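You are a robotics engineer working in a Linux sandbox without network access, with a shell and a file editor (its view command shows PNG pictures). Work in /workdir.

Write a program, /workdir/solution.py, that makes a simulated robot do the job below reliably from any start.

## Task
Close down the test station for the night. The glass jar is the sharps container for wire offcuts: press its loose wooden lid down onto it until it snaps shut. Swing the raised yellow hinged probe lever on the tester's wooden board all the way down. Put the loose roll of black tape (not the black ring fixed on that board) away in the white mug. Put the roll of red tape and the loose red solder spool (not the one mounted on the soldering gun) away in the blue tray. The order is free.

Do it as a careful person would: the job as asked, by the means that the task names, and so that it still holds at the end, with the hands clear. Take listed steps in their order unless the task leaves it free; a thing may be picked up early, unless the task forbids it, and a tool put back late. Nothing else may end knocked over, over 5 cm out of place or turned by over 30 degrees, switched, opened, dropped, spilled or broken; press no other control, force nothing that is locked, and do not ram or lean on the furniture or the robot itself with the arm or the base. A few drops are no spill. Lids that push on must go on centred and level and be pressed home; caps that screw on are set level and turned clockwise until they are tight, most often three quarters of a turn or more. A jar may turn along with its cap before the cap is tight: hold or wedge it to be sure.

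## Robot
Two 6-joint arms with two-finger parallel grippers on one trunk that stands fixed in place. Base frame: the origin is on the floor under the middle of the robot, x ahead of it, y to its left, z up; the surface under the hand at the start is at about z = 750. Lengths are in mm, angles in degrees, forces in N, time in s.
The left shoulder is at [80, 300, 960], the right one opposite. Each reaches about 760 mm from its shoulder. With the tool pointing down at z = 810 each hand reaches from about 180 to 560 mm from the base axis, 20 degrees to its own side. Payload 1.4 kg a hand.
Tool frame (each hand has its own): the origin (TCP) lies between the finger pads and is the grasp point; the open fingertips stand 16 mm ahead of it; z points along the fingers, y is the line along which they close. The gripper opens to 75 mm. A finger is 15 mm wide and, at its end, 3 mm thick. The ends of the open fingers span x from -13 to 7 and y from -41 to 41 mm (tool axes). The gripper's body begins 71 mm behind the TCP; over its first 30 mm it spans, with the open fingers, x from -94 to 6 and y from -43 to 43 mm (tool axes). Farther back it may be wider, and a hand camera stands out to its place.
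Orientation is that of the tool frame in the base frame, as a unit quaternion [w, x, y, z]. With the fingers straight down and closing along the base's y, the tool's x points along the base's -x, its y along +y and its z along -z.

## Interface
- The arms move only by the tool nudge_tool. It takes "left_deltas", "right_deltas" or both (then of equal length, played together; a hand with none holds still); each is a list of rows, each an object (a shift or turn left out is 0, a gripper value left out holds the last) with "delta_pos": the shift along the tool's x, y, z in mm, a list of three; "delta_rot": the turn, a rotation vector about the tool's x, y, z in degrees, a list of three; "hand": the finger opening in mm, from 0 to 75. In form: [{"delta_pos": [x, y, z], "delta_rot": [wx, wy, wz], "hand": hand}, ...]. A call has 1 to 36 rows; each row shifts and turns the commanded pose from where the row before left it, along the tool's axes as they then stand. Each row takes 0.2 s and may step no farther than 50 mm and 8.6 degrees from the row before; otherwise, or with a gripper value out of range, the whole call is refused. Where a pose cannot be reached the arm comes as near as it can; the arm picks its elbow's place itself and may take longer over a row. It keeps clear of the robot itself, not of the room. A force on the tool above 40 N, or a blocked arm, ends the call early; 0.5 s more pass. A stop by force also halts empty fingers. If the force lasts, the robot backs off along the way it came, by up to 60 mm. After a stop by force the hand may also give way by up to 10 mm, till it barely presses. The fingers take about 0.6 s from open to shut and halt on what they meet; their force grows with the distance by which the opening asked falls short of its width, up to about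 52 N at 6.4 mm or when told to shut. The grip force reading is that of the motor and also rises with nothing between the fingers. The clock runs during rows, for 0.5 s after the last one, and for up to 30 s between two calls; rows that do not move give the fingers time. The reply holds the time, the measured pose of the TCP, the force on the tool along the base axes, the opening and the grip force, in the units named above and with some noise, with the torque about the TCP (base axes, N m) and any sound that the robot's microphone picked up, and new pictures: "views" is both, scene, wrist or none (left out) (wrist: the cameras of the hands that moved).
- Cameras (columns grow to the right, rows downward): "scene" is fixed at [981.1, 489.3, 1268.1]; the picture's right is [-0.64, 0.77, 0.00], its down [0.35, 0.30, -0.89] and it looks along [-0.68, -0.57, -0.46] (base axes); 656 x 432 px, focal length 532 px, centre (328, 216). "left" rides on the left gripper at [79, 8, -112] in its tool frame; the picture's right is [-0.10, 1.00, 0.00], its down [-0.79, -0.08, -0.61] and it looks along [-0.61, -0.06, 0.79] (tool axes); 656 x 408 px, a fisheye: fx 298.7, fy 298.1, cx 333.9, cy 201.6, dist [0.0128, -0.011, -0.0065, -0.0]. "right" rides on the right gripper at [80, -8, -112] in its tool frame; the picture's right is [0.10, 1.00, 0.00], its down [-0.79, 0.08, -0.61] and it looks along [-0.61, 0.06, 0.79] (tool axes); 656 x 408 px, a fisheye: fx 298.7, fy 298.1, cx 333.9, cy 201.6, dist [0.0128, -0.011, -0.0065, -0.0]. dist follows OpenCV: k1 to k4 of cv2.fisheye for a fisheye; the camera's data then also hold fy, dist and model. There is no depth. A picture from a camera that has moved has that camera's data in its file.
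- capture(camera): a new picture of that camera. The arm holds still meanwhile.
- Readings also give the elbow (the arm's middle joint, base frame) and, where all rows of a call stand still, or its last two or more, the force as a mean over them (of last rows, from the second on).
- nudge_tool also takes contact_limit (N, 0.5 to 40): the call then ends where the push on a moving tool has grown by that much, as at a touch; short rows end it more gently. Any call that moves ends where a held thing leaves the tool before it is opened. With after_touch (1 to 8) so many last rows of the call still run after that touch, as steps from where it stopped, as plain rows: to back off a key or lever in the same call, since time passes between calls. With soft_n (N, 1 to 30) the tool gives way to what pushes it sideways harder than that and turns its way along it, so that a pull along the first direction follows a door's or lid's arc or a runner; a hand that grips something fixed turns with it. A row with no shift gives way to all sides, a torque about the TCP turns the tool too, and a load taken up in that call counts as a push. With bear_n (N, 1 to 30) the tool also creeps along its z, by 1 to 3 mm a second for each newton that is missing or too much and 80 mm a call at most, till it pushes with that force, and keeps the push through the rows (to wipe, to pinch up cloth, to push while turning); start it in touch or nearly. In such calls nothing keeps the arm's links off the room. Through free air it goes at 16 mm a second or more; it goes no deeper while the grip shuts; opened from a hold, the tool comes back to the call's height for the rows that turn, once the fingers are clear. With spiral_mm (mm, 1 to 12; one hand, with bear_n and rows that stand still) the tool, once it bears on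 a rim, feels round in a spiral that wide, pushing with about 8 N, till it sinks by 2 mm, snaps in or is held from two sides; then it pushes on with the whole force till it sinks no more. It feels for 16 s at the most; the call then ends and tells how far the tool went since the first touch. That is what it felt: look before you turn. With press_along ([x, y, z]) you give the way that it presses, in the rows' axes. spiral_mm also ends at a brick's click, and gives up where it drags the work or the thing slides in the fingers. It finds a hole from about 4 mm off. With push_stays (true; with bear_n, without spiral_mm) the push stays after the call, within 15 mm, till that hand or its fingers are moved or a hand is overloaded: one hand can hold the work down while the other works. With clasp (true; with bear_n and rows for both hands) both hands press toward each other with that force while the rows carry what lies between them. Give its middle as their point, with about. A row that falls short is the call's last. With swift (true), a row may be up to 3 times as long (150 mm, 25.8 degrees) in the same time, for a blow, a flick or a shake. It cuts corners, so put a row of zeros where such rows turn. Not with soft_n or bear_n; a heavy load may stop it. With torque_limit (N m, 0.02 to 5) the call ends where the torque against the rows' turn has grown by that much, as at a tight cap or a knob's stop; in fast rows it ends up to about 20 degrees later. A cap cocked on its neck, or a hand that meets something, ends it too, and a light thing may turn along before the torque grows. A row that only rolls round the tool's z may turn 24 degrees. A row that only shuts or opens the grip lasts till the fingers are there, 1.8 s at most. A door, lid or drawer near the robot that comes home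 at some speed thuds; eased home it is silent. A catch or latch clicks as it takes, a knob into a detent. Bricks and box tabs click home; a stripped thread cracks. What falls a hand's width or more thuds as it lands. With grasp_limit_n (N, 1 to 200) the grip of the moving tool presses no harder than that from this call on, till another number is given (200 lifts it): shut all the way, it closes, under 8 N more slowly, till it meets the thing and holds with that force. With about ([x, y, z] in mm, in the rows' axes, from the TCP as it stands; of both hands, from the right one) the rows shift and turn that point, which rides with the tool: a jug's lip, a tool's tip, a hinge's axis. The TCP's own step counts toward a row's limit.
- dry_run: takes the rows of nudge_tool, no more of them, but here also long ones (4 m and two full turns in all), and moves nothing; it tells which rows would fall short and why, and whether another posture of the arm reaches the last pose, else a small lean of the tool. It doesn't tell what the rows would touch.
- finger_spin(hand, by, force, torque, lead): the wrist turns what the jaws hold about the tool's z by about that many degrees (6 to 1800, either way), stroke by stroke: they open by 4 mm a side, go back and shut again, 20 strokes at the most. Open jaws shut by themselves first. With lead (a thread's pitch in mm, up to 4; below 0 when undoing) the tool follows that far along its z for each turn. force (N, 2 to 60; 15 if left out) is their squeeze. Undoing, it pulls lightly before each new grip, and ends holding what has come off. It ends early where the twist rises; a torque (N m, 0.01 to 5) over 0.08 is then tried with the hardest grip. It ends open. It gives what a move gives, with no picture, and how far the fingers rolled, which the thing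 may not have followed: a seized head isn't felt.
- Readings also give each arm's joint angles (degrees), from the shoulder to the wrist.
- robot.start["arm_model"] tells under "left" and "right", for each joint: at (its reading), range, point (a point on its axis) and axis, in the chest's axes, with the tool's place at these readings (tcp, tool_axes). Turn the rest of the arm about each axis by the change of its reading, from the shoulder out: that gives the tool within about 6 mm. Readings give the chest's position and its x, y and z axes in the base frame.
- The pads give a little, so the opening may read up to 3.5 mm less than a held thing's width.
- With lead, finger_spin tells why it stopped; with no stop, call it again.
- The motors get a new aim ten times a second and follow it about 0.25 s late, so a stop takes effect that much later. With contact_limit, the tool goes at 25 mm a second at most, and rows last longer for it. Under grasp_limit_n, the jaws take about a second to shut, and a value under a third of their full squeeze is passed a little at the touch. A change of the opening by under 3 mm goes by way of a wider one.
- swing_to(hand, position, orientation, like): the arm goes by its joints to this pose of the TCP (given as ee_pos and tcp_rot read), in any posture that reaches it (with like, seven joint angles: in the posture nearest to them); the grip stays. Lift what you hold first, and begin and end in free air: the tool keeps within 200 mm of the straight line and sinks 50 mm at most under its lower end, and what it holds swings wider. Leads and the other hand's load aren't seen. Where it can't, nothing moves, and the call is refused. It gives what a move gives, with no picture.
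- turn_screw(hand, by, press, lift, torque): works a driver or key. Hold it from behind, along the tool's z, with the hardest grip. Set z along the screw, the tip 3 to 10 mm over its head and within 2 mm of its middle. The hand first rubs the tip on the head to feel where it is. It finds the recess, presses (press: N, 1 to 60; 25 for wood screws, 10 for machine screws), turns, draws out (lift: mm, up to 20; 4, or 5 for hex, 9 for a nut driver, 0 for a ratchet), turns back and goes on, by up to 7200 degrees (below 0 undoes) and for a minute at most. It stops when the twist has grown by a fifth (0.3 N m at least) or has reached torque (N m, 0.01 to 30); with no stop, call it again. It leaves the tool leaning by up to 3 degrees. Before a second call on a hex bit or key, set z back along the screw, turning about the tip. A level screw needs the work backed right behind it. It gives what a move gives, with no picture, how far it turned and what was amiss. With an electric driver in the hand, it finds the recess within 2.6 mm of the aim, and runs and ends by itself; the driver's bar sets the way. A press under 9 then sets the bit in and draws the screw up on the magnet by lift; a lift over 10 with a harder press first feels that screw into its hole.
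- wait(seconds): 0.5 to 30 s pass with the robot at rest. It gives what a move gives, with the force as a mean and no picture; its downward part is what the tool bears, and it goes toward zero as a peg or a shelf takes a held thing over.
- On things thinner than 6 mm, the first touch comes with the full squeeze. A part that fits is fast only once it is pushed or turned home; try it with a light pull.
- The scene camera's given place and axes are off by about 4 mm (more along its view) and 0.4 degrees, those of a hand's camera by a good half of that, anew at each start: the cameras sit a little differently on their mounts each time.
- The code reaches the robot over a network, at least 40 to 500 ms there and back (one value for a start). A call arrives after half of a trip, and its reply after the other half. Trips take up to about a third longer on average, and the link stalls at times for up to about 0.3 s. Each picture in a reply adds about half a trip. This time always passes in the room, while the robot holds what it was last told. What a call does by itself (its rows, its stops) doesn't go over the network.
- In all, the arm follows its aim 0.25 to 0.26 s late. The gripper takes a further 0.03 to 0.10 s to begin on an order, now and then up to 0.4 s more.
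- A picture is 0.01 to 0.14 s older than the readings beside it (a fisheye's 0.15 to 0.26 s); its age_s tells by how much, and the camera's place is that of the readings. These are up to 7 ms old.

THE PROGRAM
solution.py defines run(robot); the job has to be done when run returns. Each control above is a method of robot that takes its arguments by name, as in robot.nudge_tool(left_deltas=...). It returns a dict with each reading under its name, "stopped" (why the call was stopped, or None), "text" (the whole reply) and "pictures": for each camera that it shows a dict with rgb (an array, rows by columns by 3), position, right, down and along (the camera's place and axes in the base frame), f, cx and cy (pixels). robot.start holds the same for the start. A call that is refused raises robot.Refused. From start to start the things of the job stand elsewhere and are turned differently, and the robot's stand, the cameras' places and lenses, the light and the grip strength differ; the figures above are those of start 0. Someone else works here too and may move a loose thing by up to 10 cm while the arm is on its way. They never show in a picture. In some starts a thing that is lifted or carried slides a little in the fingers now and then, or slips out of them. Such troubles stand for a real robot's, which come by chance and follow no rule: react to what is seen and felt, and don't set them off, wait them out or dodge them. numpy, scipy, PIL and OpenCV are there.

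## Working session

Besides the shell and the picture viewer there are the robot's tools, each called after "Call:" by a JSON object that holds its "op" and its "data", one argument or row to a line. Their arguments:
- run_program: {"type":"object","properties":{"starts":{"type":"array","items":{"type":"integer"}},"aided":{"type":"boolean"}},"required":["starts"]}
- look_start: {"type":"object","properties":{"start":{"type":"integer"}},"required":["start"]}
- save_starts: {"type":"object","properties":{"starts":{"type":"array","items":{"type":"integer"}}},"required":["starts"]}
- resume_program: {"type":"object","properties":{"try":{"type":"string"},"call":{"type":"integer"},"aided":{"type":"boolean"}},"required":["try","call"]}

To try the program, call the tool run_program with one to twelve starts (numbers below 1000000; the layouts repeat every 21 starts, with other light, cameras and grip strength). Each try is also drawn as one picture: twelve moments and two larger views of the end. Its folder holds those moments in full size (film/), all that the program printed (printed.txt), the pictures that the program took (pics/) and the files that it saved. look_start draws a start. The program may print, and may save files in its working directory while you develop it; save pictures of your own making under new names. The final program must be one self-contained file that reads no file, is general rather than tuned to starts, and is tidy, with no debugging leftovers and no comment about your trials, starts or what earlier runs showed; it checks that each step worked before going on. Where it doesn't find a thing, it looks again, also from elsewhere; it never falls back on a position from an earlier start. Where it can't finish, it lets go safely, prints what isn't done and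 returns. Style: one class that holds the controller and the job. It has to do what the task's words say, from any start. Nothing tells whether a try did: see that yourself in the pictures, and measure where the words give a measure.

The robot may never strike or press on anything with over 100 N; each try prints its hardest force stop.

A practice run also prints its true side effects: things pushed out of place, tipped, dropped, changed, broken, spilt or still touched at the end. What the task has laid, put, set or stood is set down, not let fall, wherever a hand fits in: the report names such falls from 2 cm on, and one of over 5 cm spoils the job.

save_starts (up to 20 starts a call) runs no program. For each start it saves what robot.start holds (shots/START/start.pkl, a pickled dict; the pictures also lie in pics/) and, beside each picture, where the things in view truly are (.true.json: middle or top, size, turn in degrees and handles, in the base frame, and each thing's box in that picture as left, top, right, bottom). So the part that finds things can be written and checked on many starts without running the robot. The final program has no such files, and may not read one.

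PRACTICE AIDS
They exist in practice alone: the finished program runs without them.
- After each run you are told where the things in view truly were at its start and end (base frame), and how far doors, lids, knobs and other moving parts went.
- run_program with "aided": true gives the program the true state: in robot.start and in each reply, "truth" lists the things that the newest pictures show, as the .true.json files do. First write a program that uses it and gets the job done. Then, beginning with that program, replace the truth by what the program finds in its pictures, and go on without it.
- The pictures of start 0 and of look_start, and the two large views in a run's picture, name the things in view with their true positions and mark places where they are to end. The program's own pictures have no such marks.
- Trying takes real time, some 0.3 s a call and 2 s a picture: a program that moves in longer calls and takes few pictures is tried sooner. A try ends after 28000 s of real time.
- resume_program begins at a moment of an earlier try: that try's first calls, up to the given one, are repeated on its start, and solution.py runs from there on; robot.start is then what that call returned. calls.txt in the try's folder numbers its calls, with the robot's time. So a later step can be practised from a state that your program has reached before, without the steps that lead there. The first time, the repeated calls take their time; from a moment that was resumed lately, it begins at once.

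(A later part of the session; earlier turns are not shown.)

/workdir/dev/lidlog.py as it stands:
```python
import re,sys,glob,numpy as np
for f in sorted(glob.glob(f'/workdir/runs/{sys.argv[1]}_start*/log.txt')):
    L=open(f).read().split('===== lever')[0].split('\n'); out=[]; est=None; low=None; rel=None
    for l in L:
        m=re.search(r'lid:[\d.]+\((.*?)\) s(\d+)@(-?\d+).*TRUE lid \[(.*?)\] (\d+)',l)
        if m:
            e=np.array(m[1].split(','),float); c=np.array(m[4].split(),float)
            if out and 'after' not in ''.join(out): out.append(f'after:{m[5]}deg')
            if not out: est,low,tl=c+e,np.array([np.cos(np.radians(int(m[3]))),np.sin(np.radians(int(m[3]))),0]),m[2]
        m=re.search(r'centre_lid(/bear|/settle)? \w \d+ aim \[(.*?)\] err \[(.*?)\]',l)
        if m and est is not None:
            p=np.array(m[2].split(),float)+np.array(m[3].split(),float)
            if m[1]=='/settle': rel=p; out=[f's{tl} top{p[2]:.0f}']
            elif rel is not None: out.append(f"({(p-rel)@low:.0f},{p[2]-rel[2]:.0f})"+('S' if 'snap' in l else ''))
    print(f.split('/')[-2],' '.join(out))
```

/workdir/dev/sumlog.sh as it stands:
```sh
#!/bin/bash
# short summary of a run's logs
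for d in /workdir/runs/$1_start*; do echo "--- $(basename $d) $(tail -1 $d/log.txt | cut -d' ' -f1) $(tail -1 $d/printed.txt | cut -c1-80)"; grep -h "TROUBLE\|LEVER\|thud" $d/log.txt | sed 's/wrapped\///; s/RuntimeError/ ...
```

Call:
{"op": "run_program", "data": {
  "starts": [53,54,55,56,57,58,59,60,61,62],
  "aided": true
}}

```text
start 53: the program ran to its end; ended at 177 s after 117 calls; force stops 0; side effects: none; picture: runs/021_start53/film.png
truly, at the start (base frame, mm): glass storage jar middle [495.0, -28.0, 792.0], turned -135.0 degrees; probe lever middle [534.0, -246.0, 823.0], turned to 95.0 degrees (shut 0.0, open 95.0); insulating tape middle [564.0, 152.0, 759.0], turned -29.0 degrees; mug middle [627.0, 44.0, 797.0], turned -97.0 degrees; solder spool middle [459.0, 86.0, 764.0], turned 175.0 degrees; blue tray middle [350.0, -110.0, 765.0], turned -132.0 degrees; insulating tape middle [392.0, 21.0, 759.0], turned -114.0 degrees; kitchen scale middle [226.0, -247.0, 759.0], turned -135.0 degrees; lid middle [492.0, -32.0, 844.0], turned -135.0 degrees; soldering gun plug middle [455.0, 125.0, 665.0], turned -135.0 degrees; led tester cord middle [514.0, -343.0, 776.0]
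truly, at the end (base frame, mm): glass storage jar middle [495.0, -28.0, 792.0], turned -135.0 degrees; probe lever middle [497.0, -209.0, 780.0], turned to -0.0 degrees (shut 0.0, open 95.0); mug middle [627.0, 44.0, 797.0], turned -97.0 degrees; solder spool middle [312.0, -76.0, 768.0], turned -168.0 degrees; blue tray middle [347.0, -112.0, 765.0], turned -132.0 degrees; insulating tape middle [380.0, -140.0, 763.0], turned -143.0 degrees; kitchen scale middle [226.0, -247.0, 759.0], turned -135.0 degrees; led tester cord middle [514.0, -343.0, 776.0]; fume fan plug middle [445.0, -530.0, 787.0], turned -135.0 degrees; led tester plug middle [516.0, -460.0, 787.0], turned -135.0 degrees; fume fan cord middle [576.0, -314.0, 761.0]; test button middle [625.0, -206.0, 817.0], slid to -0.0 (shut 0.0, open 4.0); lid middle [495.0, -28.0, 838.0], turned -135.0 degrees; soldering gun plug middle [455.0, 125.0, 665.0], turned -135.0 degrees; voltage dial middle [660.0, -177.0, 820.0], turned to 0.0 degrees (shut -40.0, open 40.0); soldering gun middle [700.0, 338.0, 766.0], turned -133.0 degrees
truly, parts that move: probe lever turns from 0 (shut) to 95 (open) degrees: 95 at the start, -0 to 95 on the way, -0 at the end; test button slides from 0 (shut) to 4 (open) mm: -0 at the start, -0 to -0 on the way, -0 at the end; voltage dial turns from -40 (shut) to 40 (open) degrees: 0 at the start, 0 to 0 on the way, 0 at the end; tester power switch slides from 0 (shut) to 12 (open) mm: 0 at the start, 0 to 0 on the way, 0 at the end; pliers handle turns from 0 (shut) to 32 (open) degrees: 17 at the start, 17 to 17 on the way, 17 at the end; kitchen scale tare button slides from 0 (shut) to 2 (open) mm: -0 at the start, -0 to -0 on the way, -0 at the end; gun power switch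 slides from 0 (shut) to 8 (open) mm: 8 at the start, 8 to 8 on the way, 8 at the end
The test station is closed down.

start 54: the program ran to its end; ended at 184 s after 122 calls; force stops 0; side effects: none; picture: runs/021_start54/film.png
truly, at the start (base frame, mm): glass storage jar middle [530.0, 7.0, 792.0], turned -135.0 degrees; probe lever middle [570.0, -210.0, 823.0], turned to 95.0 degrees (shut 0.0, open 95.0); insulating tape middle [610.0, 211.0, 759.0], turned -176.0 degrees; mug middle [670.0, 133.0, 797.0], turned 45.0 degrees; solder spool middle [513.0, 123.0, 764.0], turned -22.0 degrees; blue tray middle [385.0, -74.0, 765.0], turned -132.0 degrees; insulating tape middle [416.0, 77.0, 759.0], turned -112.0 degrees; led tester cord middle [550.0, -308.0, 776.0]; kitchen scale middle [262.0, -212.0, 759.0], turned -135.0 degrees; led tester plug middle [552.0, -424.0, 787.0], turned -135.0 degrees; fume fan plug middle [481.0, -495.0, 787.0], turned -135.0 degrees; fume fan cord middle [612.0, -279.0, 761.0]; soldering gun plug middle [490.0, 160.0, 665.0], turned -135.0 degrees; test button middle [660.0, -171.0, 817.0], slid to -0.0 (shut 0.0, open 4.0); lid middle [527.0, 3.0, 844.0], turned -135.0 degrees; voltage dial middle [696.0, -141.0, 820.0], turned to 0.0 degrees (shut -40.0, open 40.0)
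truly, at the end (base frame, mm): glass storage jar middle [530.0, 7.0, 792.0], turned -135.0 degrees; probe lever middle [532.0, -173.0, 780.0], turned to -0.0 degrees (shut 0.0, open 95.0); mug middle [670.0, 133.0, 797.0], turned 45.0 degrees; solder spool middle [349.0, -42.0, 768.0], turned 12.0 degrees; blue tray middle [384.0, -75.0, 765.0], turned -132.0 degrees; insulating tape middle [417.0, -101.0, 763.0], turned -128.0 degrees; kitchen scale middle [262.0, -212.0, 759.0], turned -135.0 degrees; kitchen scale tare button middle [162.0, -190.0, 769.0], slid to -0.0 (shut 0.0, open 2.0); fume fan plug middle [481.0, -495.0, 787.0], turned -135.0 degrees; led tester cord middle [550.0, -308.0, 776.0]; led tester plug middle [552.0, -424.0, 787.0], turned -135.0 degrees; fume fan cord middle [612.0, -279.0, 761.0]; soldering gun plug middle [490.0, 160.0, 665.0], turned -135.0 degrees; lid middle [531.0, 7.0, 838.0], turned -139.0 degrees; test button middle [660.0, -171.0, 817.0], slid to -0.0 (shut 0.0, open 4.0)
truly, parts that move: probe lever turns from 0 (shut) to 95 (open) degrees: 95 at the start, -0 to 95 on the way, -0 at the end; test button slides from 0 (shut) to 4 (open) mm: -0 at the start, -0 to -0 on the way, -0 at the end; voltage dial turns from -40 (shut) to 40 (open) degrees: 0 at the start, 0 to 0 on the way, 0 at the end; top bench drawer unit drawer slides from 0 (shut) to 315 (open) mm: 0 at the start, 0 to 0 on the way, 0 at the end; kitchen scale tare button slides from 0 (shut) to 2 (open) mm: -0 at the start, -0 to -0 on the way, -0 at the end; tester power switch slides from 0 (shut) to 12 (open) mm: 0 at the start, 0 to 0 on the way, 0 at the end; pliers handle turns from 0 (shut) to 32 (open) degrees: 17 at the start, 17 to 17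 on the way, 17 at the end; gun power switch slides from 0 (shut) to 8 (open) mm: 8 at the start, 8 to 8 on the way, 8 at the end
The test station is closed down.

start 55: the program ran to its end; ended at 184 s after 116 calls; force stops 0; side effects: none; picture: runs/021_start55/film.png
truly, at the start (base frame, mm): glass storage jar middle [495.0, -28.0, 792.0], turned -135.0 degrees; probe lever middle [534.0, -246.0, 823.0], turned to 95.0 degrees (shut 0.0, open 95.0); insulating tape middle [561.0, 159.0, 759.0], turned -30.0 degrees; mug middle [635.0, 98.0, 797.0], turned 45.0 degrees; solder spool middle [429.0, 109.0, 764.0], turned 123.0 degrees; blue tray middle [366.0, -144.0, 765.0], turned -140.0 degrees; insulating tape middle [383.0, 13.0, 759.0], turned 41.0 degrees; led tester cord middle [514.0, -343.0, 776.0]; led tester plug middle [516.0, -460.0, 787.0], turned -135.0 degrees; fume fan cord middle [576.0, -314.0, 761.0]; kitchen scale middle [226.0, -247.0, 759.0], turned -135.0 degrees; fume fan plug middle [445.0, -530.0, 787.0], turned -135.0 degrees; test button middle [625.0, -206.0, 817.0], slid to -0.0 (shut 0.0, open 4.0); gun power switch middle [664.0, 307.0, 786.0], slid to 8.0 (shut 0.0, open 8.0); soldering gun plug middle [455.0, 125.0, 665.0], turned -135.0 degrees; lid middle [492.0, -32.0, 844.0], turned -135.0 degrees
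truly, at the end (base frame, mm): glass storage jar middle [495.0, -28.0, 792.0], turned -135.0 degrees; probe lever middle [497.0, -209.0, 780.0], turned to -0.0 degrees (shut 0.0, open 95.0); mug middle [635.0, 98.0, 797.0], turned 45.0 degrees; solder spool middle [335.0, -111.0, 768.0], turned 109.0 degrees; blue tray middle [366.0, -147.0, 765.0], turned -139.0 degrees; insulating tape middle [390.0, -179.0, 763.0], turned 57.0 degrees; kitchen scale middle [226.0, -247.0, 759.0], turned -135.0 degrees; led tester cord middle [514.0, -343.0, 776.0]; fume fan plug middle [445.0, -530.0, 787.0], turned -135.0 degrees; led tester plug middle [516.0, -460.0, 787.0], turned -135.0 degrees; fume fan cord middle [576.0, -314.0, 761.0]; test button middle [625.0, -206.0, 817.0], slid to -0.0 (shut 0.0, open 4.0); lid middle [495.0, -28.0, 838.0], turned -138.0 degrees; soldering gun plug middle [455.0, 125.0, 665.0], turned -135.0 degrees; voltage dial middle [660.0, -177.0, 820.0], turned to 0.0 degrees (shut -40.0, open 40.0); soldering gun middle [700.0, 338.0, 766.0], turned -133.0 degrees
truly, parts that move: probe lever turns from 0 (shut) to 95 (open) degrees: 95 at the start, -0 to 95 on the way, -0 at the end; test button slides from 0 (shut) to 4 (open) mm: -0 at the start, -0 to -0 on the way, -0 at the end; gun power switch slides from 0 (shut) to 8 (open) mm: 8 at the start, 8 to 8 on the way, 8 at the end; voltage dial turns from -40 (shut) to 40 (open) degrees: 0 at the start, 0 to 0 on the way, 0 at the end; tester power switch slides from 0 (shut) to 12 (open) mm: 0 at the start, 0 to 0 on the way, 0 at the end; kitchen scale tare button slides from 0 (shut) to 2 (open) mm: -0 at the start, -0 to -0 on the way, -0 at the end; pliers handle turns from 0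 (shut) to 32 (open) degrees: 17 at the start, 17 to 17 on the way, 17 at the end
The test station is closed down.

start 56: the program ran to its end; ended at 259 s after 128 calls; force stops 1, the hardest at 40 N; side effects: none; picture: runs/021_start56/film.png
truly, at the start (base frame, mm): glass storage jar middle [495.0, -28.0, 792.0], turned -135.0 degrees; probe lever middle [534.0, -246.0, 823.0], turned to 95.0 degrees (shut 0.0, open 95.0); insulating tape middle [535.0, 146.0, 759.0], turned 128.0 degrees; mug middle [613.0, 64.0, 797.0], turned 135.0 degrees; solder spool middle [460.0, 106.0, 764.0], turned -135.0 degrees; blue tray middle [350.0, -110.0, 765.0], turned -132.0 degrees; insulating tape middle [395.0, 54.0, 759.0], turned -140.0 degrees; led tester cord middle [514.0, -343.0, 776.0]; led tester plug middle [516.0, -460.0, 787.0], turned -135.0 degrees; fume fan cord middle [576.0, -314.0, 761.0]; kitchen scale middle [226.0, -247.0, 759.0], turned -135.0 degrees; fume fan plug middle [445.0, -530.0, 787.0], turned -135.0 degrees; test button middle [625.0, -206.0, 817.0], slid to -0.0 (shut 0.0, open 4.0); soldering gun plug middle [455.0, 125.0, 665.0], turned -135.0 degrees; lid middle [492.0, -32.0, 844.0], turned -135.0 degrees; voltage dial middle [660.0, -177.0, 820.0], turned to 0.0 degrees (shut -40.0, open 40.0)
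truly, at the end (base frame, mm): glass storage jar middle [495.0, -28.0, 792.0], turned -135.0 degrees; probe lever middle [497.0, -209.0, 780.0], turned to -0.0 degrees (shut 0.0, open 95.0); mug middle [613.0, 64.0, 797.0], turned 135.0 degrees; solder spool middle [312.0, -73.0, 768.0], turned -173.0 degrees; blue tray middle [350.0, -110.0, 765.0], turned -132.0 degrees; insulating tape middle [380.0, -139.0, 763.0], turned 139.0 degrees; kitchen scale middle [226.0, -247.0, 759.0], turned -135.0 degrees; led tester cord middle [514.0, -343.0, 776.0]; fume fan plug middle [445.0, -530.0, 787.0], turned -135.0 degrees; led tester plug middle [516.0, -460.0, 787.0], turned -135.0 degrees; fume fan cord middle [576.0, -314.0, 761.0]; test button middle [625.0, -206.0, 817.0], slid to -0.0 (shut 0.0, open 4.0); lid middle [495.0, -28.0, 838.0], turned -137.0 degrees; soldering gun plug middle [455.0, 125.0, 665.0], turned -135.0 degrees; voltage dial middle [660.0, -177.0, 820.0], turned to 0.0 degrees (shut -40.0, open 40.0)
truly, parts that move: probe lever turns from 0 (shut) to 95 (open) degrees: 95 at the start, -0 to 95 on the way, -0 at the end; test button slides from 0 (shut) to 4 (open) mm: -0 at the start, -0 to -0 on the way, -0 at the end; voltage dial turns from -40 (shut) to 40 (open) degrees: 0 at the start, 0 to 0 on the way, 0 at the end; tester power switch slides from 0 (shut) to 12 (open) mm: 0 at the start, 0 to 0 on the way, 0 at the end; pliers handle turns from 0 (shut) to 32 (open) degrees: 17 at the start, 17 to 17 on the way, 17 at the end; gun power switch slides from 0 (shut) to 8 (open) mm: 8 at the start, 8 to 8 on the way, 8 at the end; kitchen scale tare button slides from 0 (shut) to 2 (open) mm: -0 at the start, -0 to -0 on the way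, -0 at the end; fan switch slides from 0 (shut) to 12 (open) mm: 0 at the start, 0 to 0 on the way, 0 at the end
lid: stopped in row 2 (right hand): the force on the tool passed its limit at 40 N (the readings are from after the stop); the commanded pose is now the measured one
The test station is closed down.

start 57: the program ran to its end; ended at 218 s after 123 calls; force stops 0; side effects: none; picture: runs/021_start57/film.png
truly, at the start (base frame, mm): glass storage jar middle [530.0, -64.0, 792.0], turned -135.0 degrees; probe lever middle [570.0, -281.0, 823.0], turned to 95.0 degrees (shut 0.0, open 95.0); insulating tape middle [617.0, 172.0, 759.0], turned -51.0 degrees; mug middle [656.0, 7.0, 797.0], turned -37.0 degrees; solder spool middle [523.0, 112.0, 764.0], turned -107.0 degrees; blue tray middle [356.0, -118.0, 765.0], turned -122.0 degrees; insulating tape middle [433.0, 4.0, 759.0], turned -101.0 degrees; kitchen scale middle [262.0, -283.0, 759.0], turned -135.0 degrees; led tester cord middle [550.0, -379.0, 776.0]; fume fan cord middle [612.0, -350.0, 761.0]; led tester plug middle [552.0, -495.0, 787.0], turned -135.0 degrees; lid middle [527.0, -67.0, 844.0], turned -135.0 degrees; test button middle [660.0, -242.0, 817.0], slid to -0.0 (shut 0.0, open 4.0); fume fan plug middle [481.0, -566.0, 787.0], turned -135.0 degrees; short wire middle [539.0, -72.0, 756.0], turned -135.0 degrees; short wire middle [535.0, -68.0, 756.0], turned -135.0 degrees
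truly, at the end (base frame, mm): glass storage jar middle [530.0, -63.0, 792.0], turned -135.0 degrees; probe lever middle [532.0, -244.0, 780.0], turned to -0.0 degrees (shut 0.0, open 95.0); mug middle [656.0, 7.0, 797.0], turned -37.0 degrees; solder spool middle [315.0, -89.0, 768.0], turned -143.0 degrees; blue tray middle [356.0, -118.0, 765.0], turned -122.0 degrees; insulating tape middle [392.0, -141.0, 763.0], turned -79.0 degrees; kitchen scale middle [262.0, -283.0, 759.0], turned -135.0 degrees; kitchen scale tare button middle [162.0, -261.0, 769.0], slid to -0.0 (shut 0.0, open 2.0); led tester cord middle [550.0, -379.0, 776.0]; fume fan plug middle [481.0, -566.0, 787.0], turned -135.0 degrees; led tester plug middle [552.0, -495.0, 787.0], turned -135.0 degrees; fume fan cord middle [612.0, -350.0, 761.0]; lid middle [530.0, -63.0, 837.0], turned -135.0 degrees; test button middle [660.0, -242.0, 817.0], slid to -0.0 (shut 0.0, open 4.0); soldering gun plug middle [490.0, 90.0, 665.0], turned -135.0 degrees; gun power switch middle [700.0, 272.0, 786.0], slid to 8.0 (shut 0.0, open 8.0)
truly, parts that move: probe lever turns from 0 (shut) to 95 (open) degrees: 95 at the start, -0 to 95 on the way, -0 at the end; test button slides from 0 (shut) to 4 (open) mm: -0 at the start, -0 to -0 on the way, -0 at the end; voltage dial turns from -40 (shut) to 40 (open) degrees: 0 at the start, 0 to 0 on the way, 0 at the end; kitchen scale tare button slides from 0 (shut) to 2 (open) mm: -0 at the start, -0 to -0 on the way, -0 at the end; tester power switch slides from 0 (shut) to 12 (open) mm: 0 at the start, 0 to 0 on the way, 0 at the end; top bench drawer unit drawer slides from 0 (shut) to 315 (open) mm: 0 at the start, 0 to 0 on the way, 0 at the end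; gun power switch slides from 0 (shut) to 8 (open) mm: 8 at the start, 8 to 8 on the way, 8 at the end; pliers handle turns from 0 (shut) to 32 (open) degrees: 17 at the start, 17 to 17 on the way, 17 at the end
red tape: the red tape has been moved
The test station is closed down.

start 58: the program ran to its end; ended at 238 s after 159 calls; force stops 0; side effects: none; picture: runs/021_start58/film.png
truly, at the start (base frame, mm): glass storage jar middle [495.0, -28.0, 792.0], turned -135.0 degrees; probe lever middle [534.0, -246.0, 823.0], turned to 95.0 degrees (shut 0.0, open 95.0); insulating tape middle [547.0, 132.0, 759.0], turned -45.0 degrees; mug middle [646.0, 81.0, 797.0], turned 137.0 degrees; solder spool middle [448.0, 118.0, 764.0], turned -59.0 degrees; blue tray middle [313.0, -76.0, 765.0], turned -146.0 degrees; insulating tape middle [368.0, 52.0, 759.0], turned 137.0 degrees; kitchen scale middle [226.0, -247.0, 759.0], turned -135.0 degrees; lid middle [492.0, -32.0, 844.0], turned -135.0 degrees; led tester cord middle [514.0, -343.0, 776.0]; soldering gun plug middle [455.0, 125.0, 665.0], turned -135.0 degrees
truly, at the end (base frame, mm): glass storage jar middle [495.0, -28.0, 792.0], turned -135.0 degrees; probe lever middle [497.0, -209.0, 780.0], turned to -0.0 degrees (shut 0.0, open 95.0); mug middle [646.0, 81.0, 797.0], turned 137.0 degrees; solder spool middle [284.0, -35.0, 768.0], turned -104.0 degrees; blue tray middle [310.0, -78.0, 765.0], turned -146.0 degrees; insulating tape middle [336.0, -110.0, 763.0], turned 45.0 degrees; kitchen scale middle [226.0, -247.0, 759.0], turned -135.0 degrees; led tester cord middle [514.0, -343.0, 776.0]; fume fan plug middle [445.0, -530.0, 787.0], turned -135.0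 degrees; led tester plug middle [516.0, -460.0, 787.0], turned -135.0 degrees; fume fan cord middle [576.0, -314.0, 761.0]; test button middle [625.0, -206.0, 817.0], slid to -0.0 (shut 0.0, open 4.0); lid middle [496.0, -28.0, 838.0], turned -135.0 degrees; soldering gun plug middle [455.0, 125.0, 665.0], turned -135.0 degrees; voltage dial middle [660.0, -177.0, 820.0], turned to 0.0 degrees (shut -40.0, open 40.0); soldering gun middle [700.0, 338.0, 766.0], turned -133.0 degrees
truly, parts that move: probe lever turns from 0 (shut) to 95 (open) degrees: 95 at the start, -0 to 95 on the way, -0 at the end; test button slides from 0 (shut) to 4 (open) mm: -0 at the start, -0 to -0 on the way, -0 at the end; voltage dial turns from -40 (shut) to 40 (open) degrees: 0 at the start, 0 to 0 on the way, 0 at the end; tester power switch slides from 0 (shut) to 12 (open) mm: 0 at the start, 0 to 0 on the way, 0 at the end; pliers handle turns from 0 (shut) to 32 (open) degrees: 17 at the start, 17 to 17 on the way, 17 at the end; gun power switch slides from 0 (shut) to 8 (open) mm: 8 at the start, 8 to 8 on the way, 8 at the end; fan switch slides from 0 (shut) to 12 (open) mm: 0 at the start, 0 to 0 on the way, 0 at the end
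lid: the lid has not snapped shut
The test station is closed down.

start 59: the program ran to its end; ended at 324 s after 160 calls; force stops 0; side effects: none; picture: runs/021_start59/film.png
truly, at the start (base frame, mm): glass storage jar middle [530.0, -64.0, 792.0], turned -135.0 degrees; probe lever middle [570.0, -281.0, 823.0], turned to 95.0 degrees (shut 0.0, open 95.0); insulating tape middle [595.0, 130.0, 759.0], turned 153.0 degrees; mug middle [665.0, 20.0, 797.0], turned 62.0 degrees; solder spool middle [499.0, 54.0, 764.0], turned -159.0 degrees; blue tray middle [385.0, -145.0, 765.0], turned -132.0 degrees; insulating tape middle [436.0, -5.0, 759.0], turned 35.0 degrees; kitchen scale middle [262.0, -283.0, 759.0], turned -135.0 degrees; led tester cord middle [550.0, -379.0, 776.0]; fume fan cord middle [612.0, -350.0, 761.0]; kitchen scale tare button middle [162.0, -261.0, 769.0], slid to -0.0 (shut 0.0, open 2.0); led tester plug middle [552.0, -495.0, 787.0], turned -135.0 degrees; lid middle [527.0, -67.0, 844.0], turned -135.0 degrees; test button middle [660.0, -242.0, 817.0], slid to -0.0 (shut 0.0, open 4.0); fume fan plug middle [481.0, -566.0, 787.0], turned -135.0 degrees; short wire middle [539.0, -72.0, 756.0], turned -135.0 degrees
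truly, at the end (base frame, mm): glass storage jar middle [530.0, -64.0, 792.0], turned -135.0 degrees; probe lever middle [532.0, -244.0, 780.0], turned to -0.0 degrees (shut 0.0, open 95.0); mug middle [665.0, 20.0, 797.0], turned 62.0 degrees; solder spool middle [347.0, -114.0, 768.0], turned 115.0 degrees; blue tray middle [386.0, -144.0, 765.0], turned -132.0 degrees; insulating tape middle [416.0, -172.0, 763.0], turned 16.0 degrees; kitchen scale middle [262.0, -283.0, 759.0], turned -135.0 degrees; kitchen scale tare button middle [162.0, -261.0, 769.0], slid to -0.0 (shut 0.0, open 2.0); led tester cord middle [550.0, -379.0, 776.0]; fume fan plug middle [481.0, -566.0, 787.0], turned -135.0 degrees; led tester plug middle [552.0, -495.0, 787.0], turned -135.0 degrees; lid middle [531.0, -63.0, 838.0], turned -136.0 degrees; fume fan cord middle [612.0, -350.0, 761.0]; test button middle [660.0, -242.0, 817.0], slid to -0.0 (shut 0.0, open 4.0); soldering gun plug middle [490.0, 90.0, 665.0], turned -135.0 degrees; voltage dial middle [696.0, -212.0, 820.0], turned to 0.0 degrees (shut -40.0, open 40.0)
truly, parts that move: probe lever turns from 0 (shut) to 95 (open) degrees: 95 at the start, -0 to 95 on the way, -0 at the end; kitchen scale tare button slides from 0 (shut) to 2 (open) mm: -0 at the start, -0 to -0 on the way, -0 at the end; test button slides from 0 (shut) to 4 (open) mm: -0 at the start, -0 to -0 on the way, -0 at the end; voltage dial turns from -40 (shut) to 40 (open) degrees: 0 at the start, 0 to 0 on the way, 0 at the end; tester power switch slides from 0 (shut) to 12 (open) mm: 0 at the start, 0 to 0 on the way, 0 at the end; top bench drawer unit drawer slides from 0 (shut) to 315 (open) mm: 0 at the start, 0 to 0 on the way, 0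 at the end; pliers handle turns from 0 (shut) to 32 (open) degrees: 17 at the start, 17 to 17 on the way, 17 at the end; gun power switch slides from 0 (shut) to 8 (open) mm: 8 at the start, 8 to 8 on the way, 8 at the end
red tape: stopped in row 7 (left hand): the held thing left the tool; the commanded pose is now the measured one
spool: stopped in row 10 (left hand): the held thing left the tool; the commanded pose is now the measured one
spool: the spool has been moved
The test station is closed down.

start 60: the program ran to its end; ended at 182 s after 118 calls; force stops 0; side effects: none; picture: runs/021_start60/film.png
truly, at the start (base frame, mm): glass storage jar middle [495.0, -28.0, 792.0], turned -135.0 degrees; probe lever middle [534.0, -246.0, 823.0], turned to 95.0 degrees (shut 0.0, open 95.0); insulating tape middle [560.0, 164.0, 759.0], turned -43.0 degrees; mug middle [641.0, 34.0, 797.0], turned -113.0 degrees; solder spool middle [450.0, 123.0, 764.0], turned 71.0 degrees; blue tray middle [315.0, -83.0, 765.0], turned 53.0 degrees; insulating tape middle [402.0, 30.0, 759.0], turned 36.0 degrees; led tester cord middle [514.0, -343.0, 776.0]; led tester plug middle [516.0, -460.0, 787.0], turned -135.0 degrees; fume fan cord middle [576.0, -314.0, 761.0]; kitchen scale middle [226.0, -247.0, 759.0], turned -135.0 degrees; fume fan plug middle [445.0, -530.0, 787.0], turned -135.0 degrees; test button middle [625.0, -206.0, 817.0], slid to -0.0 (shut 0.0, open 4.0); soldering gun plug middle [455.0, 125.0, 665.0], turned -135.0 degrees; lid middle [492.0, -32.0, 844.0], turned -135.0 degrees; voltage dial middle [660.0, -177.0, 820.0], turned to 0.0 degrees (shut -40.0, open 40.0)
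truly, at the end (base frame, mm): glass storage jar middle [495.0, -28.0, 792.0], turned -135.0 degrees; probe lever middle [497.0, -209.0, 780.0], turned to -0.0 degrees (shut 0.0, open 95.0); mug middle [641.0, 34.0, 797.0], turned -113.0 degrees; solder spool middle [277.0, -52.0, 768.0], turned 21.0 degrees; blue tray middle [315.0, -83.0, 765.0], turned 53.0 degrees; insulating tape middle [348.0, -109.0, 763.0], turned 40.0 degrees; kitchen scale middle [226.0, -247.0, 759.0], turned -135.0 degrees; led tester cord middle [514.0, -343.0, 776.0]; fume fan plug middle [445.0, -530.0, 787.0], turned -135.0 degrees; led tester plug middle [516.0, -460.0, 787.0], turned -135.0 degrees; fume fan cord middle [576.0, -314.0, 761.0]; test button middle [625.0, -206.0, 817.0], slid to -0.0 (shut 0.0, open 4.0); lid middle [496.0, -28.0, 838.0], turned -134.0 degrees; soldering gun plug middle [455.0, 125.0, 665.0], turned -135.0 degrees; voltage dial middle [660.0, -177.0, 820.0], turned to 0.0 degrees (shut -40.0, open 40.0); soldering gun middle [700.0, 338.0, 766.0], turned -133.0 degrees
truly, parts that move: probe lever turns from 0 (shut) to 95 (open) degrees: 95 at the start, -0 to 95 on the way, -0 at the end; test button slides from 0 (shut) to 4 (open) mm: -0 at the start, -0 to -0 on the way, -0 at the end; voltage dial turns from -40 (shut) to 40 (open) degrees: 0 at the start, 0 to 0 on the way, 0 at the end; tester power switch slides from 0 (shut) to 12 (open) mm: 0 at the start, 0 to 0 on the way, 0 at the end; top bench drawer unit drawer slides from 0 (shut) to 315 (open) mm: 0 at the start, 0 to 0 on the way, 0 at the end; pliers handle turns from 0 (shut) to 32 (open) degrees: 17 at the start, 17 to 17 on the way, 17 at the end; gun power switch slides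 from 0 (shut) to 8 (open) mm: 8 at the start, 8 to 8 on the way, 8 at the end; fan switch slides from 0 (shut) to 12 (open) mm: 0 at the start, 0 to 0 on the way, 0 at the end
The test station is closed down.

start 61: the program ran to its end; ended at 209 s after 120 calls; force stops 0; side effects: none; picture: runs/021_start61/film.png
truly, at the start (base frame, mm): glass storage jar middle [495.0, -28.0, 792.0], turned -135.0 degrees; probe lever middle [534.0, -246.0, 823.0], turned to 95.0 degrees (shut 0.0, open 95.0); insulating tape middle [566.0, 177.0, 759.0], turned 160.0 degrees; mug middle [625.0, 32.0, 797.0], turned 17.0 degrees; solder spool middle [447.0, 119.0, 764.0], turned 174.0 degrees; blue tray middle [350.0, -110.0, 765.0], turned -132.0 degrees; insulating tape middle [368.0, 44.0, 759.0], turned -138.0 degrees; led tester cord middle [514.0, -343.0, 776.0]; fume fan cord middle [576.0, -314.0, 761.0]; led tester plug middle [516.0, -460.0, 787.0], turned -135.0 degrees; kitchen scale middle [226.0, -247.0, 759.0], turned -135.0 degrees; fume fan plug middle [445.0, -530.0, 787.0], turned -135.0 degrees; test button middle [625.0, -206.0, 817.0], slid to -0.0 (shut 0.0, open 4.0); soldering gun plug middle [455.0, 125.0, 665.0], turned -135.0 degrees; lid middle [492.0, -32.0, 844.0], turned -135.0 degrees; voltage dial middle [660.0, -177.0, 820.0], turned to 0.0 degrees (shut -40.0, open 40.0)
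truly, at the end (base frame, mm): glass storage jar middle [495.0, -28.0, 792.0], turned -135.0 degrees; probe lever middle [497.0, -209.0, 780.0], turned to -0.0 degrees (shut 0.0, open 95.0); mug middle [625.0, 32.0, 797.0], turned 17.0 degrees; solder spool middle [313.0, -74.0, 768.0], turned 130.0 degrees; blue tray middle [350.0, -110.0, 765.0], turned -132.0 degrees; insulating tape middle [380.0, -139.0, 763.0], turned -154.0 degrees; kitchen scale middle [226.0, -247.0, 759.0], turned -135.0 degrees; led tester cord middle [514.0, -343.0, 776.0]; led tester plug middle [516.0, -460.0, 787.0], turned -135.0 degrees; fume fan plug middle [445.0, -530.0, 787.0], turned -135.0 degrees; fume fan cord middle [576.0, -314.0, 761.0]; test button middle [625.0, -206.0, 817.0], slid to -0.0 (shut 0.0, open 4.0); lid middle [495.0, -28.0, 838.0], turned -135.0 degrees; soldering gun plug middle [455.0, 125.0, 665.0], turned -135.0 degrees; voltage dial middle [660.0, -177.0, 820.0], turned to 0.0 degrees (shut -40.0, open 40.0); soldering gun middle [700.0, 338.0, 766.0], turned -133.0 degrees
truly, parts that move: probe lever turns from 0 (shut) to 95 (open) degrees: 95 at the start, -0 to 95 on the way, -0 at the end; test button slides from 0 (shut) to 4 (open) mm: -0 at the start, -0 to -0 on the way, -0 at the end; voltage dial turns from -40 (shut) to 40 (open) degrees: 0 at the start, 0 to 0 on the way, 0 at the end; tester power switch slides from 0 (shut) to 12 (open) mm: 0 at the start, 0 to 0 on the way, 0 at the end; top bench drawer unit drawer slides from 0 (shut) to 315 (open) mm: 0 at the start, 0 to 0 on the way, 0 at the end; kitchen scale tare button slides from 0 (shut) to 2 (open) mm: -0 at the start, -0 to -0 on the way, -0 at the end; pliers handle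 turns from 0 (shut) to 32 (open) degrees: 17 at the start, 17 to 17 on the way, 17 at the end; gun power switch slides from 0 (shut) to 8 (open) mm: 8 at the start, 8 to 8 on the way, 8 at the end
The test station is closed down.

start 62: the program ran to its end; ended at 189 s after 113 calls; force stops 0; side effects: none; picture: runs/021_start62/film.png
truly, at the start (base frame, mm): glass storage jar middle [495.0, -28.0, 792.0], turned -135.0 degrees; probe lever middle [534.0, -246.0, 823.0], turned to 95.0 degrees (shut 0.0, open 95.0); insulating tape middle [537.0, 170.0, 759.0], turned -135.0 degrees; mug middle [612.0, 56.0, 797.0], turned -177.0 degrees; solder spool middle [490.0, 103.0, 764.0], turned -162.0 degrees; blue tray middle [365.0, -109.0, 765.0], turned 43.0 degrees; insulating tape middle [412.0, 37.0, 759.0], turned -25.0 degrees; led tester cord middle [514.0, -343.0, 776.0]; led tester plug middle [516.0, -460.0, 787.0], turned -135.0 degrees; kitchen scale middle [226.0, -247.0, 759.0], turned -135.0 degrees; fume fan cord middle [576.0, -314.0, 761.0]; fume fan plug middle [445.0, -530.0, 787.0], turned -135.0 degrees; test button middle [625.0, -206.0, 817.0], slid to -0.0 (shut 0.0, open 4.0); soldering gun plug middle [455.0, 125.0, 665.0], turned -135.0 degrees; lid middle [492.0, -32.0, 844.0], turned -135.0 degrees; voltage dial middle [660.0, -177.0, 820.0], turned to 0.0 degrees (shut -40.0, open 40.0)
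truly, at the end (base frame, mm): glass storage jar middle [495.0, -28.0, 792.0], turned -135.0 degrees; probe lever middle [497.0, -209.0, 780.0], turned to -0.0 degrees (shut 0.0, open 95.0); mug middle [612.0, 56.0, 797.0], turned -177.0 degrees; solder spool middle [335.0, -76.0, 768.0], turned 138.0 degrees; blue tray middle [365.0, -109.0, 765.0], turned 43.0 degrees; insulating tape middle [395.0, -139.0, 763.0], turned -41.0 degrees; kitchen scale middle [226.0, -247.0, 759.0], turned -135.0 degrees; led tester cord middle [514.0, -343.0, 776.0]; fume fan plug middle [445.0, -530.0, 787.0], turned -135.0 degrees; led tester plug middle [516.0, -460.0, 787.0], turned -135.0 degrees; fume fan cord middle [576.0, -314.0, 761.0]; test button middle [625.0, -206.0, 817.0], slid to -0.0 (shut 0.0, open 4.0); lid middle [495.0, -28.0, 837.0], turned -133.0 degrees; soldering gun plug middle [455.0, 125.0, 665.0], turned -135.0 degrees; voltage dial middle [660.0, -177.0, 820.0], turned to 0.0 degrees (shut -40.0, open 40.0); soldering gun middle [700.0, 338.0, 766.0], turned -133.0 degrees
truly, parts that move: probe lever turns from 0 (shut) to 95 (open) degrees: 95 at the start, -0 to 95 on the way, -0 at the end; test button slides from 0 (shut) to 4 (open) mm: -0 at the start, -0 to -0 on the way, -0 at the end; voltage dial turns from -40 (shut) to 40 (open) degrees: 0 at the start, 0 to 0 on the way, 0 at the end; tester power switch slides from 0 (shut) to 12 (open) mm: 0 at the start, 0 to 0 on the way, 0 at the end; pliers handle turns from 0 (shut) to 32 (open) degrees: 17 at the start, 17 to 17 on the way, 17 at the end; kitchen scale tare button slides from 0 (shut) to 2 (open) mm: -0 at the start, -0 to -0 on the way, -0 at the end; gun power switch slides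 from 0 (shut) to 8 (open) mm: 8 at the start, 8 to 8 on the way, 8 at the end
The test station is closed down.
```

```bash
cd /workdir/dev; ./sumlog.sh 021; python3 lidlog.py 021 | cut -c1-220; grep -n -B22 -A12 "TROUBLE lid" ../runs/021_start56/log.txt | cut -c1-230
```

```text
--- 021_start53 [177] The test station is closed down.
[76] lower_lever r 1 heard: thud
[82] LEVER 10 5 true -0.0
--- 021_start54 [184] The test station is closed down.
[84] LEVER 11 5 true -0.0
--- 021_start55 [184] The test station is closed down.
[79] lower_lever/grip r 1 heard: thud
[82] LEVER 10 5 true -0.0
[164] put_in_mug/grip l 1 heard: thud
--- 021_start56 [259] The test station is closed down.
[49] TROUBLE lid ('stopped in row 2 (right hand): the force on the tool passed its limit at 40 N (the readings are from after the stop)')
[124] lower_lever r 1 heard: thud stops so far: 1, the hardest at 40 N
[131] LEVER 13 5 true -0.0
--- 021_start57 [218] The test station is closed down.
[87] lower_lever/grip r 1 heard: thud
[90] LEVER 10 5 true -0.0
[105] TROUBLE red tape ('the red tape has been moved')
--- 021_start58 [238] The test station is closed down.
[56] TROUBLE lid ('the lid has not snapped shut')
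[124] lower_lever/grip r 1 heard: thud
[126] LEVER 15 5 true -0.0
--- 021_start59 [323] The test station is closed down.
[99] lower_lever/grip r 1 heard: thud
[102] LEVER 10 5 true -0.0
[127] TROUBLE red tape ('stopped in row 7 (left hand): the held thing left the tool')
[194] TROUBLE spool ('stopped in row 10 (left hand): the held thing left the tool')
[217] TROUBLE spool ('the spool has been moved')
--- 021_start60 [182] The test station is closed down.
[82] LEVER 10 5 true -0.0
--- 021_start61 [209] The test station is closed down.
[89] lower_lever/grip r 1 heard: thud
[92] LEVER 10 5 true -0.0
--- 021_start62 [189] The test station is closed down.
[80] lower_lever/grip r 1 heard: thud
[83] LEVER 10 5 true -0.0
[168] put_in_mug/grip l 1 heard: thud
021_start53 s19 top889 (-7,-13) (-10,-14) (-10,-14) (-10,-15) (-9,-14) (-7,-14) (-7,-14) (-6,-14) (-6,-14) (-5,-14) (5,-24) (-0,9)S after:0deg
021_start54 s19 top888 (-5,-8) (-14,-14) (-15,-16) (-14,-16) (-14,-16) (-11,-25) (-20,10)S after:0deg
021_start55 s18 top887 (-3,-7) (-10,-9) (-11,-10) (-11,-10) (-10,-11) (-10,-11) (-9,-11) (-9,-11) (-5,-11) (1,-20) (-7,11)S after:0deg
021_start56 s19 top878 (-4,-9) (-8,-14) (-8,-15) (-14,16) after:0deg
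021_start57 s19 top888 (-5,-11) (-7,-12) (-7,-13) (-10,-15) (-10,-15) (-9,-15) (-8,-15) (-2,-23) (-6,9) after:0deg
021_start58 s17 top879 (2,-1) (-8,-3) (-8,-4) (-9,-6) (-8,-6) (-2,-4) (-2,-4) (2,-4) (4,-13) (-3,20)S after:0deg
021_start59 s19 top888 (-5,-10) (-9,-12) (-9,-12) (-12,-14) (-11,-14) (-10,-14) (-8,-14) (-3,-12) (0,-22) (-5,11)S after:0deg
021_start60 s18 top888 (-5,-11) (-6,-12) (-6,-12) (-5,-12) (-5,-12) (-4,-12) (-4,-12) (-3,-12) (-3,-12) (-3,-12) (-2,-13) (3,-12) (9,-21) (0,10)S after:0deg
021_start61 s17 top886 (-5,-10) (-6,-11) (-6,-12) (-5,-12) (-4,-12) (-4,-13) (-4,-13) (-3,-12) (-3,-13) (-2,-13) (7,-22) (0,10)S after:0deg
021_start62 s19 top886 (-4,-10) (-10,-14) (-10,-15) (-9,-15) (-9,-15) (-9,-15) (-8,-15) (-3,-24) (-9,8) after:0deg
7-[12] look_out/travel/rest/cross r 8 aim [ 300. -330.  980.] err [-0.3 -1.6  0.8] w 75.1
8-[15] inspect/look_out/travel/cross l 8 aim [ 350.  190. 1040.] err [-0.1  1.1 -1. ] w 75.1
9-[15] LOOK 2 left red t:0.63(1,-0,0) black:0.72(1,-0,0) spool:0.64(1,-0,-0) mug:0.56(-1,2,0) lid:0.66(2,1,-2) s21@46 tray:0.64(-0,0,0) lever:0.47(-3,2,-0)
10-[15] ===== lid
11-[19] close_lid/look_from_afar/rest/cross l 8 aim [300. 330. 980.] err [-1.1  0.4  2. ] w 75.1
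12-[19] LOOK 3 scene red t:0.67(1,1,0) black:0.82(1,1,0) spool:0.68(0,1,-0) mug:0.74(-0,3,0) lid:0.74(2,2,-1) s21@47 lever:0.70(-1,3,-0) TRUE lid [492. -32. 844.] 19 jar [495. -28. 792.]
13-[22] wrapped/close_lid/centre_lid/grip r 1 aim [ 300. -330.  980.] err [-0.5 -0.3  0.9] w 0.0
14-[26] close_lid/centre_lid/travel/cross r 13 aim [447.6 -78.7 968.5] err [-1.5 -3.3  0.4] w 0.0
15-[26] LOOK 4 right red t:0.62(-0,2,0) black:0.78(0,3,0) spool:0.70(-0,2,0) mug:0.50(-0,4,0) lid:0.69(1,3,-1) s19@47 tray:0.62(-0,2,-0) lever:0.58(-2,4,-0) TRUE lid [492. -32. 844.] 19 jar [495. -28. 792.]
16-[29] centre_lid/close_in/settle r 4 aim [459.3 -64.5 916.1] err [-1.2 -0.5  0.3] w 0.0
17-[29] LOOK 5 right red t:0.62(-1,3,0) black:0.74(-0,3,0) spool:0.72(-1,2,0) mug:0.45(-1,4,0) lid:0.66(-0,2,-1) s19@46 tray:0.58(-1,2,-0) lever:0.59(-3,4,-0) TRUE lid [492. -32. 844.] 19 jar [495. -28. 792.]
18-[33] close_lid/centre_lid/settle r 6 aim [466.5 -56.1 888.2] err [-0.7  0.6 -0.3] w 0.0
19-[36] wrapped/close_lid/centre_lid r 9 aim [461.4 -61.5 872.6] err [1.8 1.5 4.2] w 0.0
20-[38] close_lid/centre_lid/bear r 3 aim [461.4 -61.5 876.9] err [-2.2 -0.6 -1.6] w 0.0
21-[39] close_lid/centre_lid/bear r 1 aim [461.4 -61.5 875.2] err [-2.3 -1.1 -0.8] w 0.0
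22-[40] close_lid/centre_lid/bear r 3 aim [464.1 -58.5 874.4] err [-7.1 -4.5 -1.4] w 0.0
23-[42] close_lid/centre_lid/bear r 2 aim [466.2 -56.4 873. ] err [-8.4 -6.  -0. ] w 0.0
24-[43] close_lid/centre_lid/bear r 2 aim [468.3 -54.2 872.8] err [-9.  -7.   0.9] w 0.0
25-[44] close_lid/centre_lid/bear r 2 aim [470.3 -52.  873.6] err [-7.  -5.   1.5] w 0.0
26-[46] close_lid/centre_lid/bear r 2 aim [472.4 -49.8 875. ] err [-8.8 -6.9  0.3] w 0.0
27-[47] close_lid/centre_lid/bear r 2 aim [474.4 -47.6 875.2] err [-10.6  -8.9  -0.1] w 0.0
28-[49] close_lid/centre_lid/bear r 2 aim [466.9 -54.4 867.5] err [0. 0. 0.] w 0.0 stops so far: 1, the hardest at 40 N stopped in row 2 (right hand): the force on the tool passed its limit at 40 N (the readings are from after the
29:[49] TROUBLE lid RuntimeError('stopped in row 2 (right hand): the force on the tool passed its limit at 40 N (the readings are from after the stop); the commanded pose is now the measured one')
30-[49] ===== recovery
31-[51] wrapped/recover r 6 aim [457.1 -65.2 940.4] err [ 0.2 -0.2 -3. ] w 0.0 heard: snap stops so far: 1, the hardest at 40 N
32-[51] ===== lid
33-[55] close_lid/look_from_afar/rest/cross r 14 aim [ 300. -330.  980.] err [ 2.  -0.5  1.1] w 0.0 stops so far: 1, the hardest at 40 N
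34-[55] LOOK 6 scene red t:0.68(-1,3,0) black:0.82(-1,3,0) spool:0.68(-2,3,0) mug:0.74(-2,4,0) lid:0.72(-3,-1,4) s1@42 lever:0.70(-3,5,-0) TRUE lid [495. -28. 838.] 0 jar [495. -28. 792.]
35-[57] wrapped/close_lid/centre_lid/grip r 1 aim [ 300. -330.  980.] err [ 2.1 -0.5  0.9] w 0.0 stops so far: 1, the hardest at 40 N
36-[61] close_lid/centre_lid/travel/cross r 13 aim [442.1 -79.5 960.5] err [ 0.7 -0.9 -0.9] w 0.0 stops so far: 1, the hardest at 40 N
37-[61] LOOK 7 right red t:0.65(-2,3,0) black:0.80(-1,3,0) spool:0.73(-2,3,0) mug:0.46(-2,4,0) lid:0.62(-3,-1,4) s1@30 tray:0.63(-1,2,-0) lever:0.63(-4,5,-0) TRUE lid [495. -28. 838.] 0 jar [495. -28. 792.]
38-[64] centre_lid/close_in/settle r 5 aim [454.  -66.2 906.9] err [ 1.  -0.4 -2.9] w 0.0 stops so far: 1, the hardest at 40 N
39-[66] centre_lid/close_in/settle r 1 aim [454.  -66.2 906.9] err [-0.4  0.3 -1.7] w 0.0 stops so far: 1, the hardest at 40 N
40-[66] LOOK 8 right red t:0.63(-2,3,0) black:0.69(-1,4,0) spool:0.73(-2,3,0) mug:0.40(-2,4,0) lid:0.66(-3,-0,3) s1@5 tray:0.63(-2,3,-0) lever:0.67(-4,5,-0) TRUE lid [495. -28. 838.] 0 jar [495. -28. 792.]
41-[70] close_lid/centre_lid/settle r 6 aim [462.3 -57.6 878.7] err [ 0.9 -0.5 -0.6] w 0.0 stops so far: 1, the hardest at 40 N
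```

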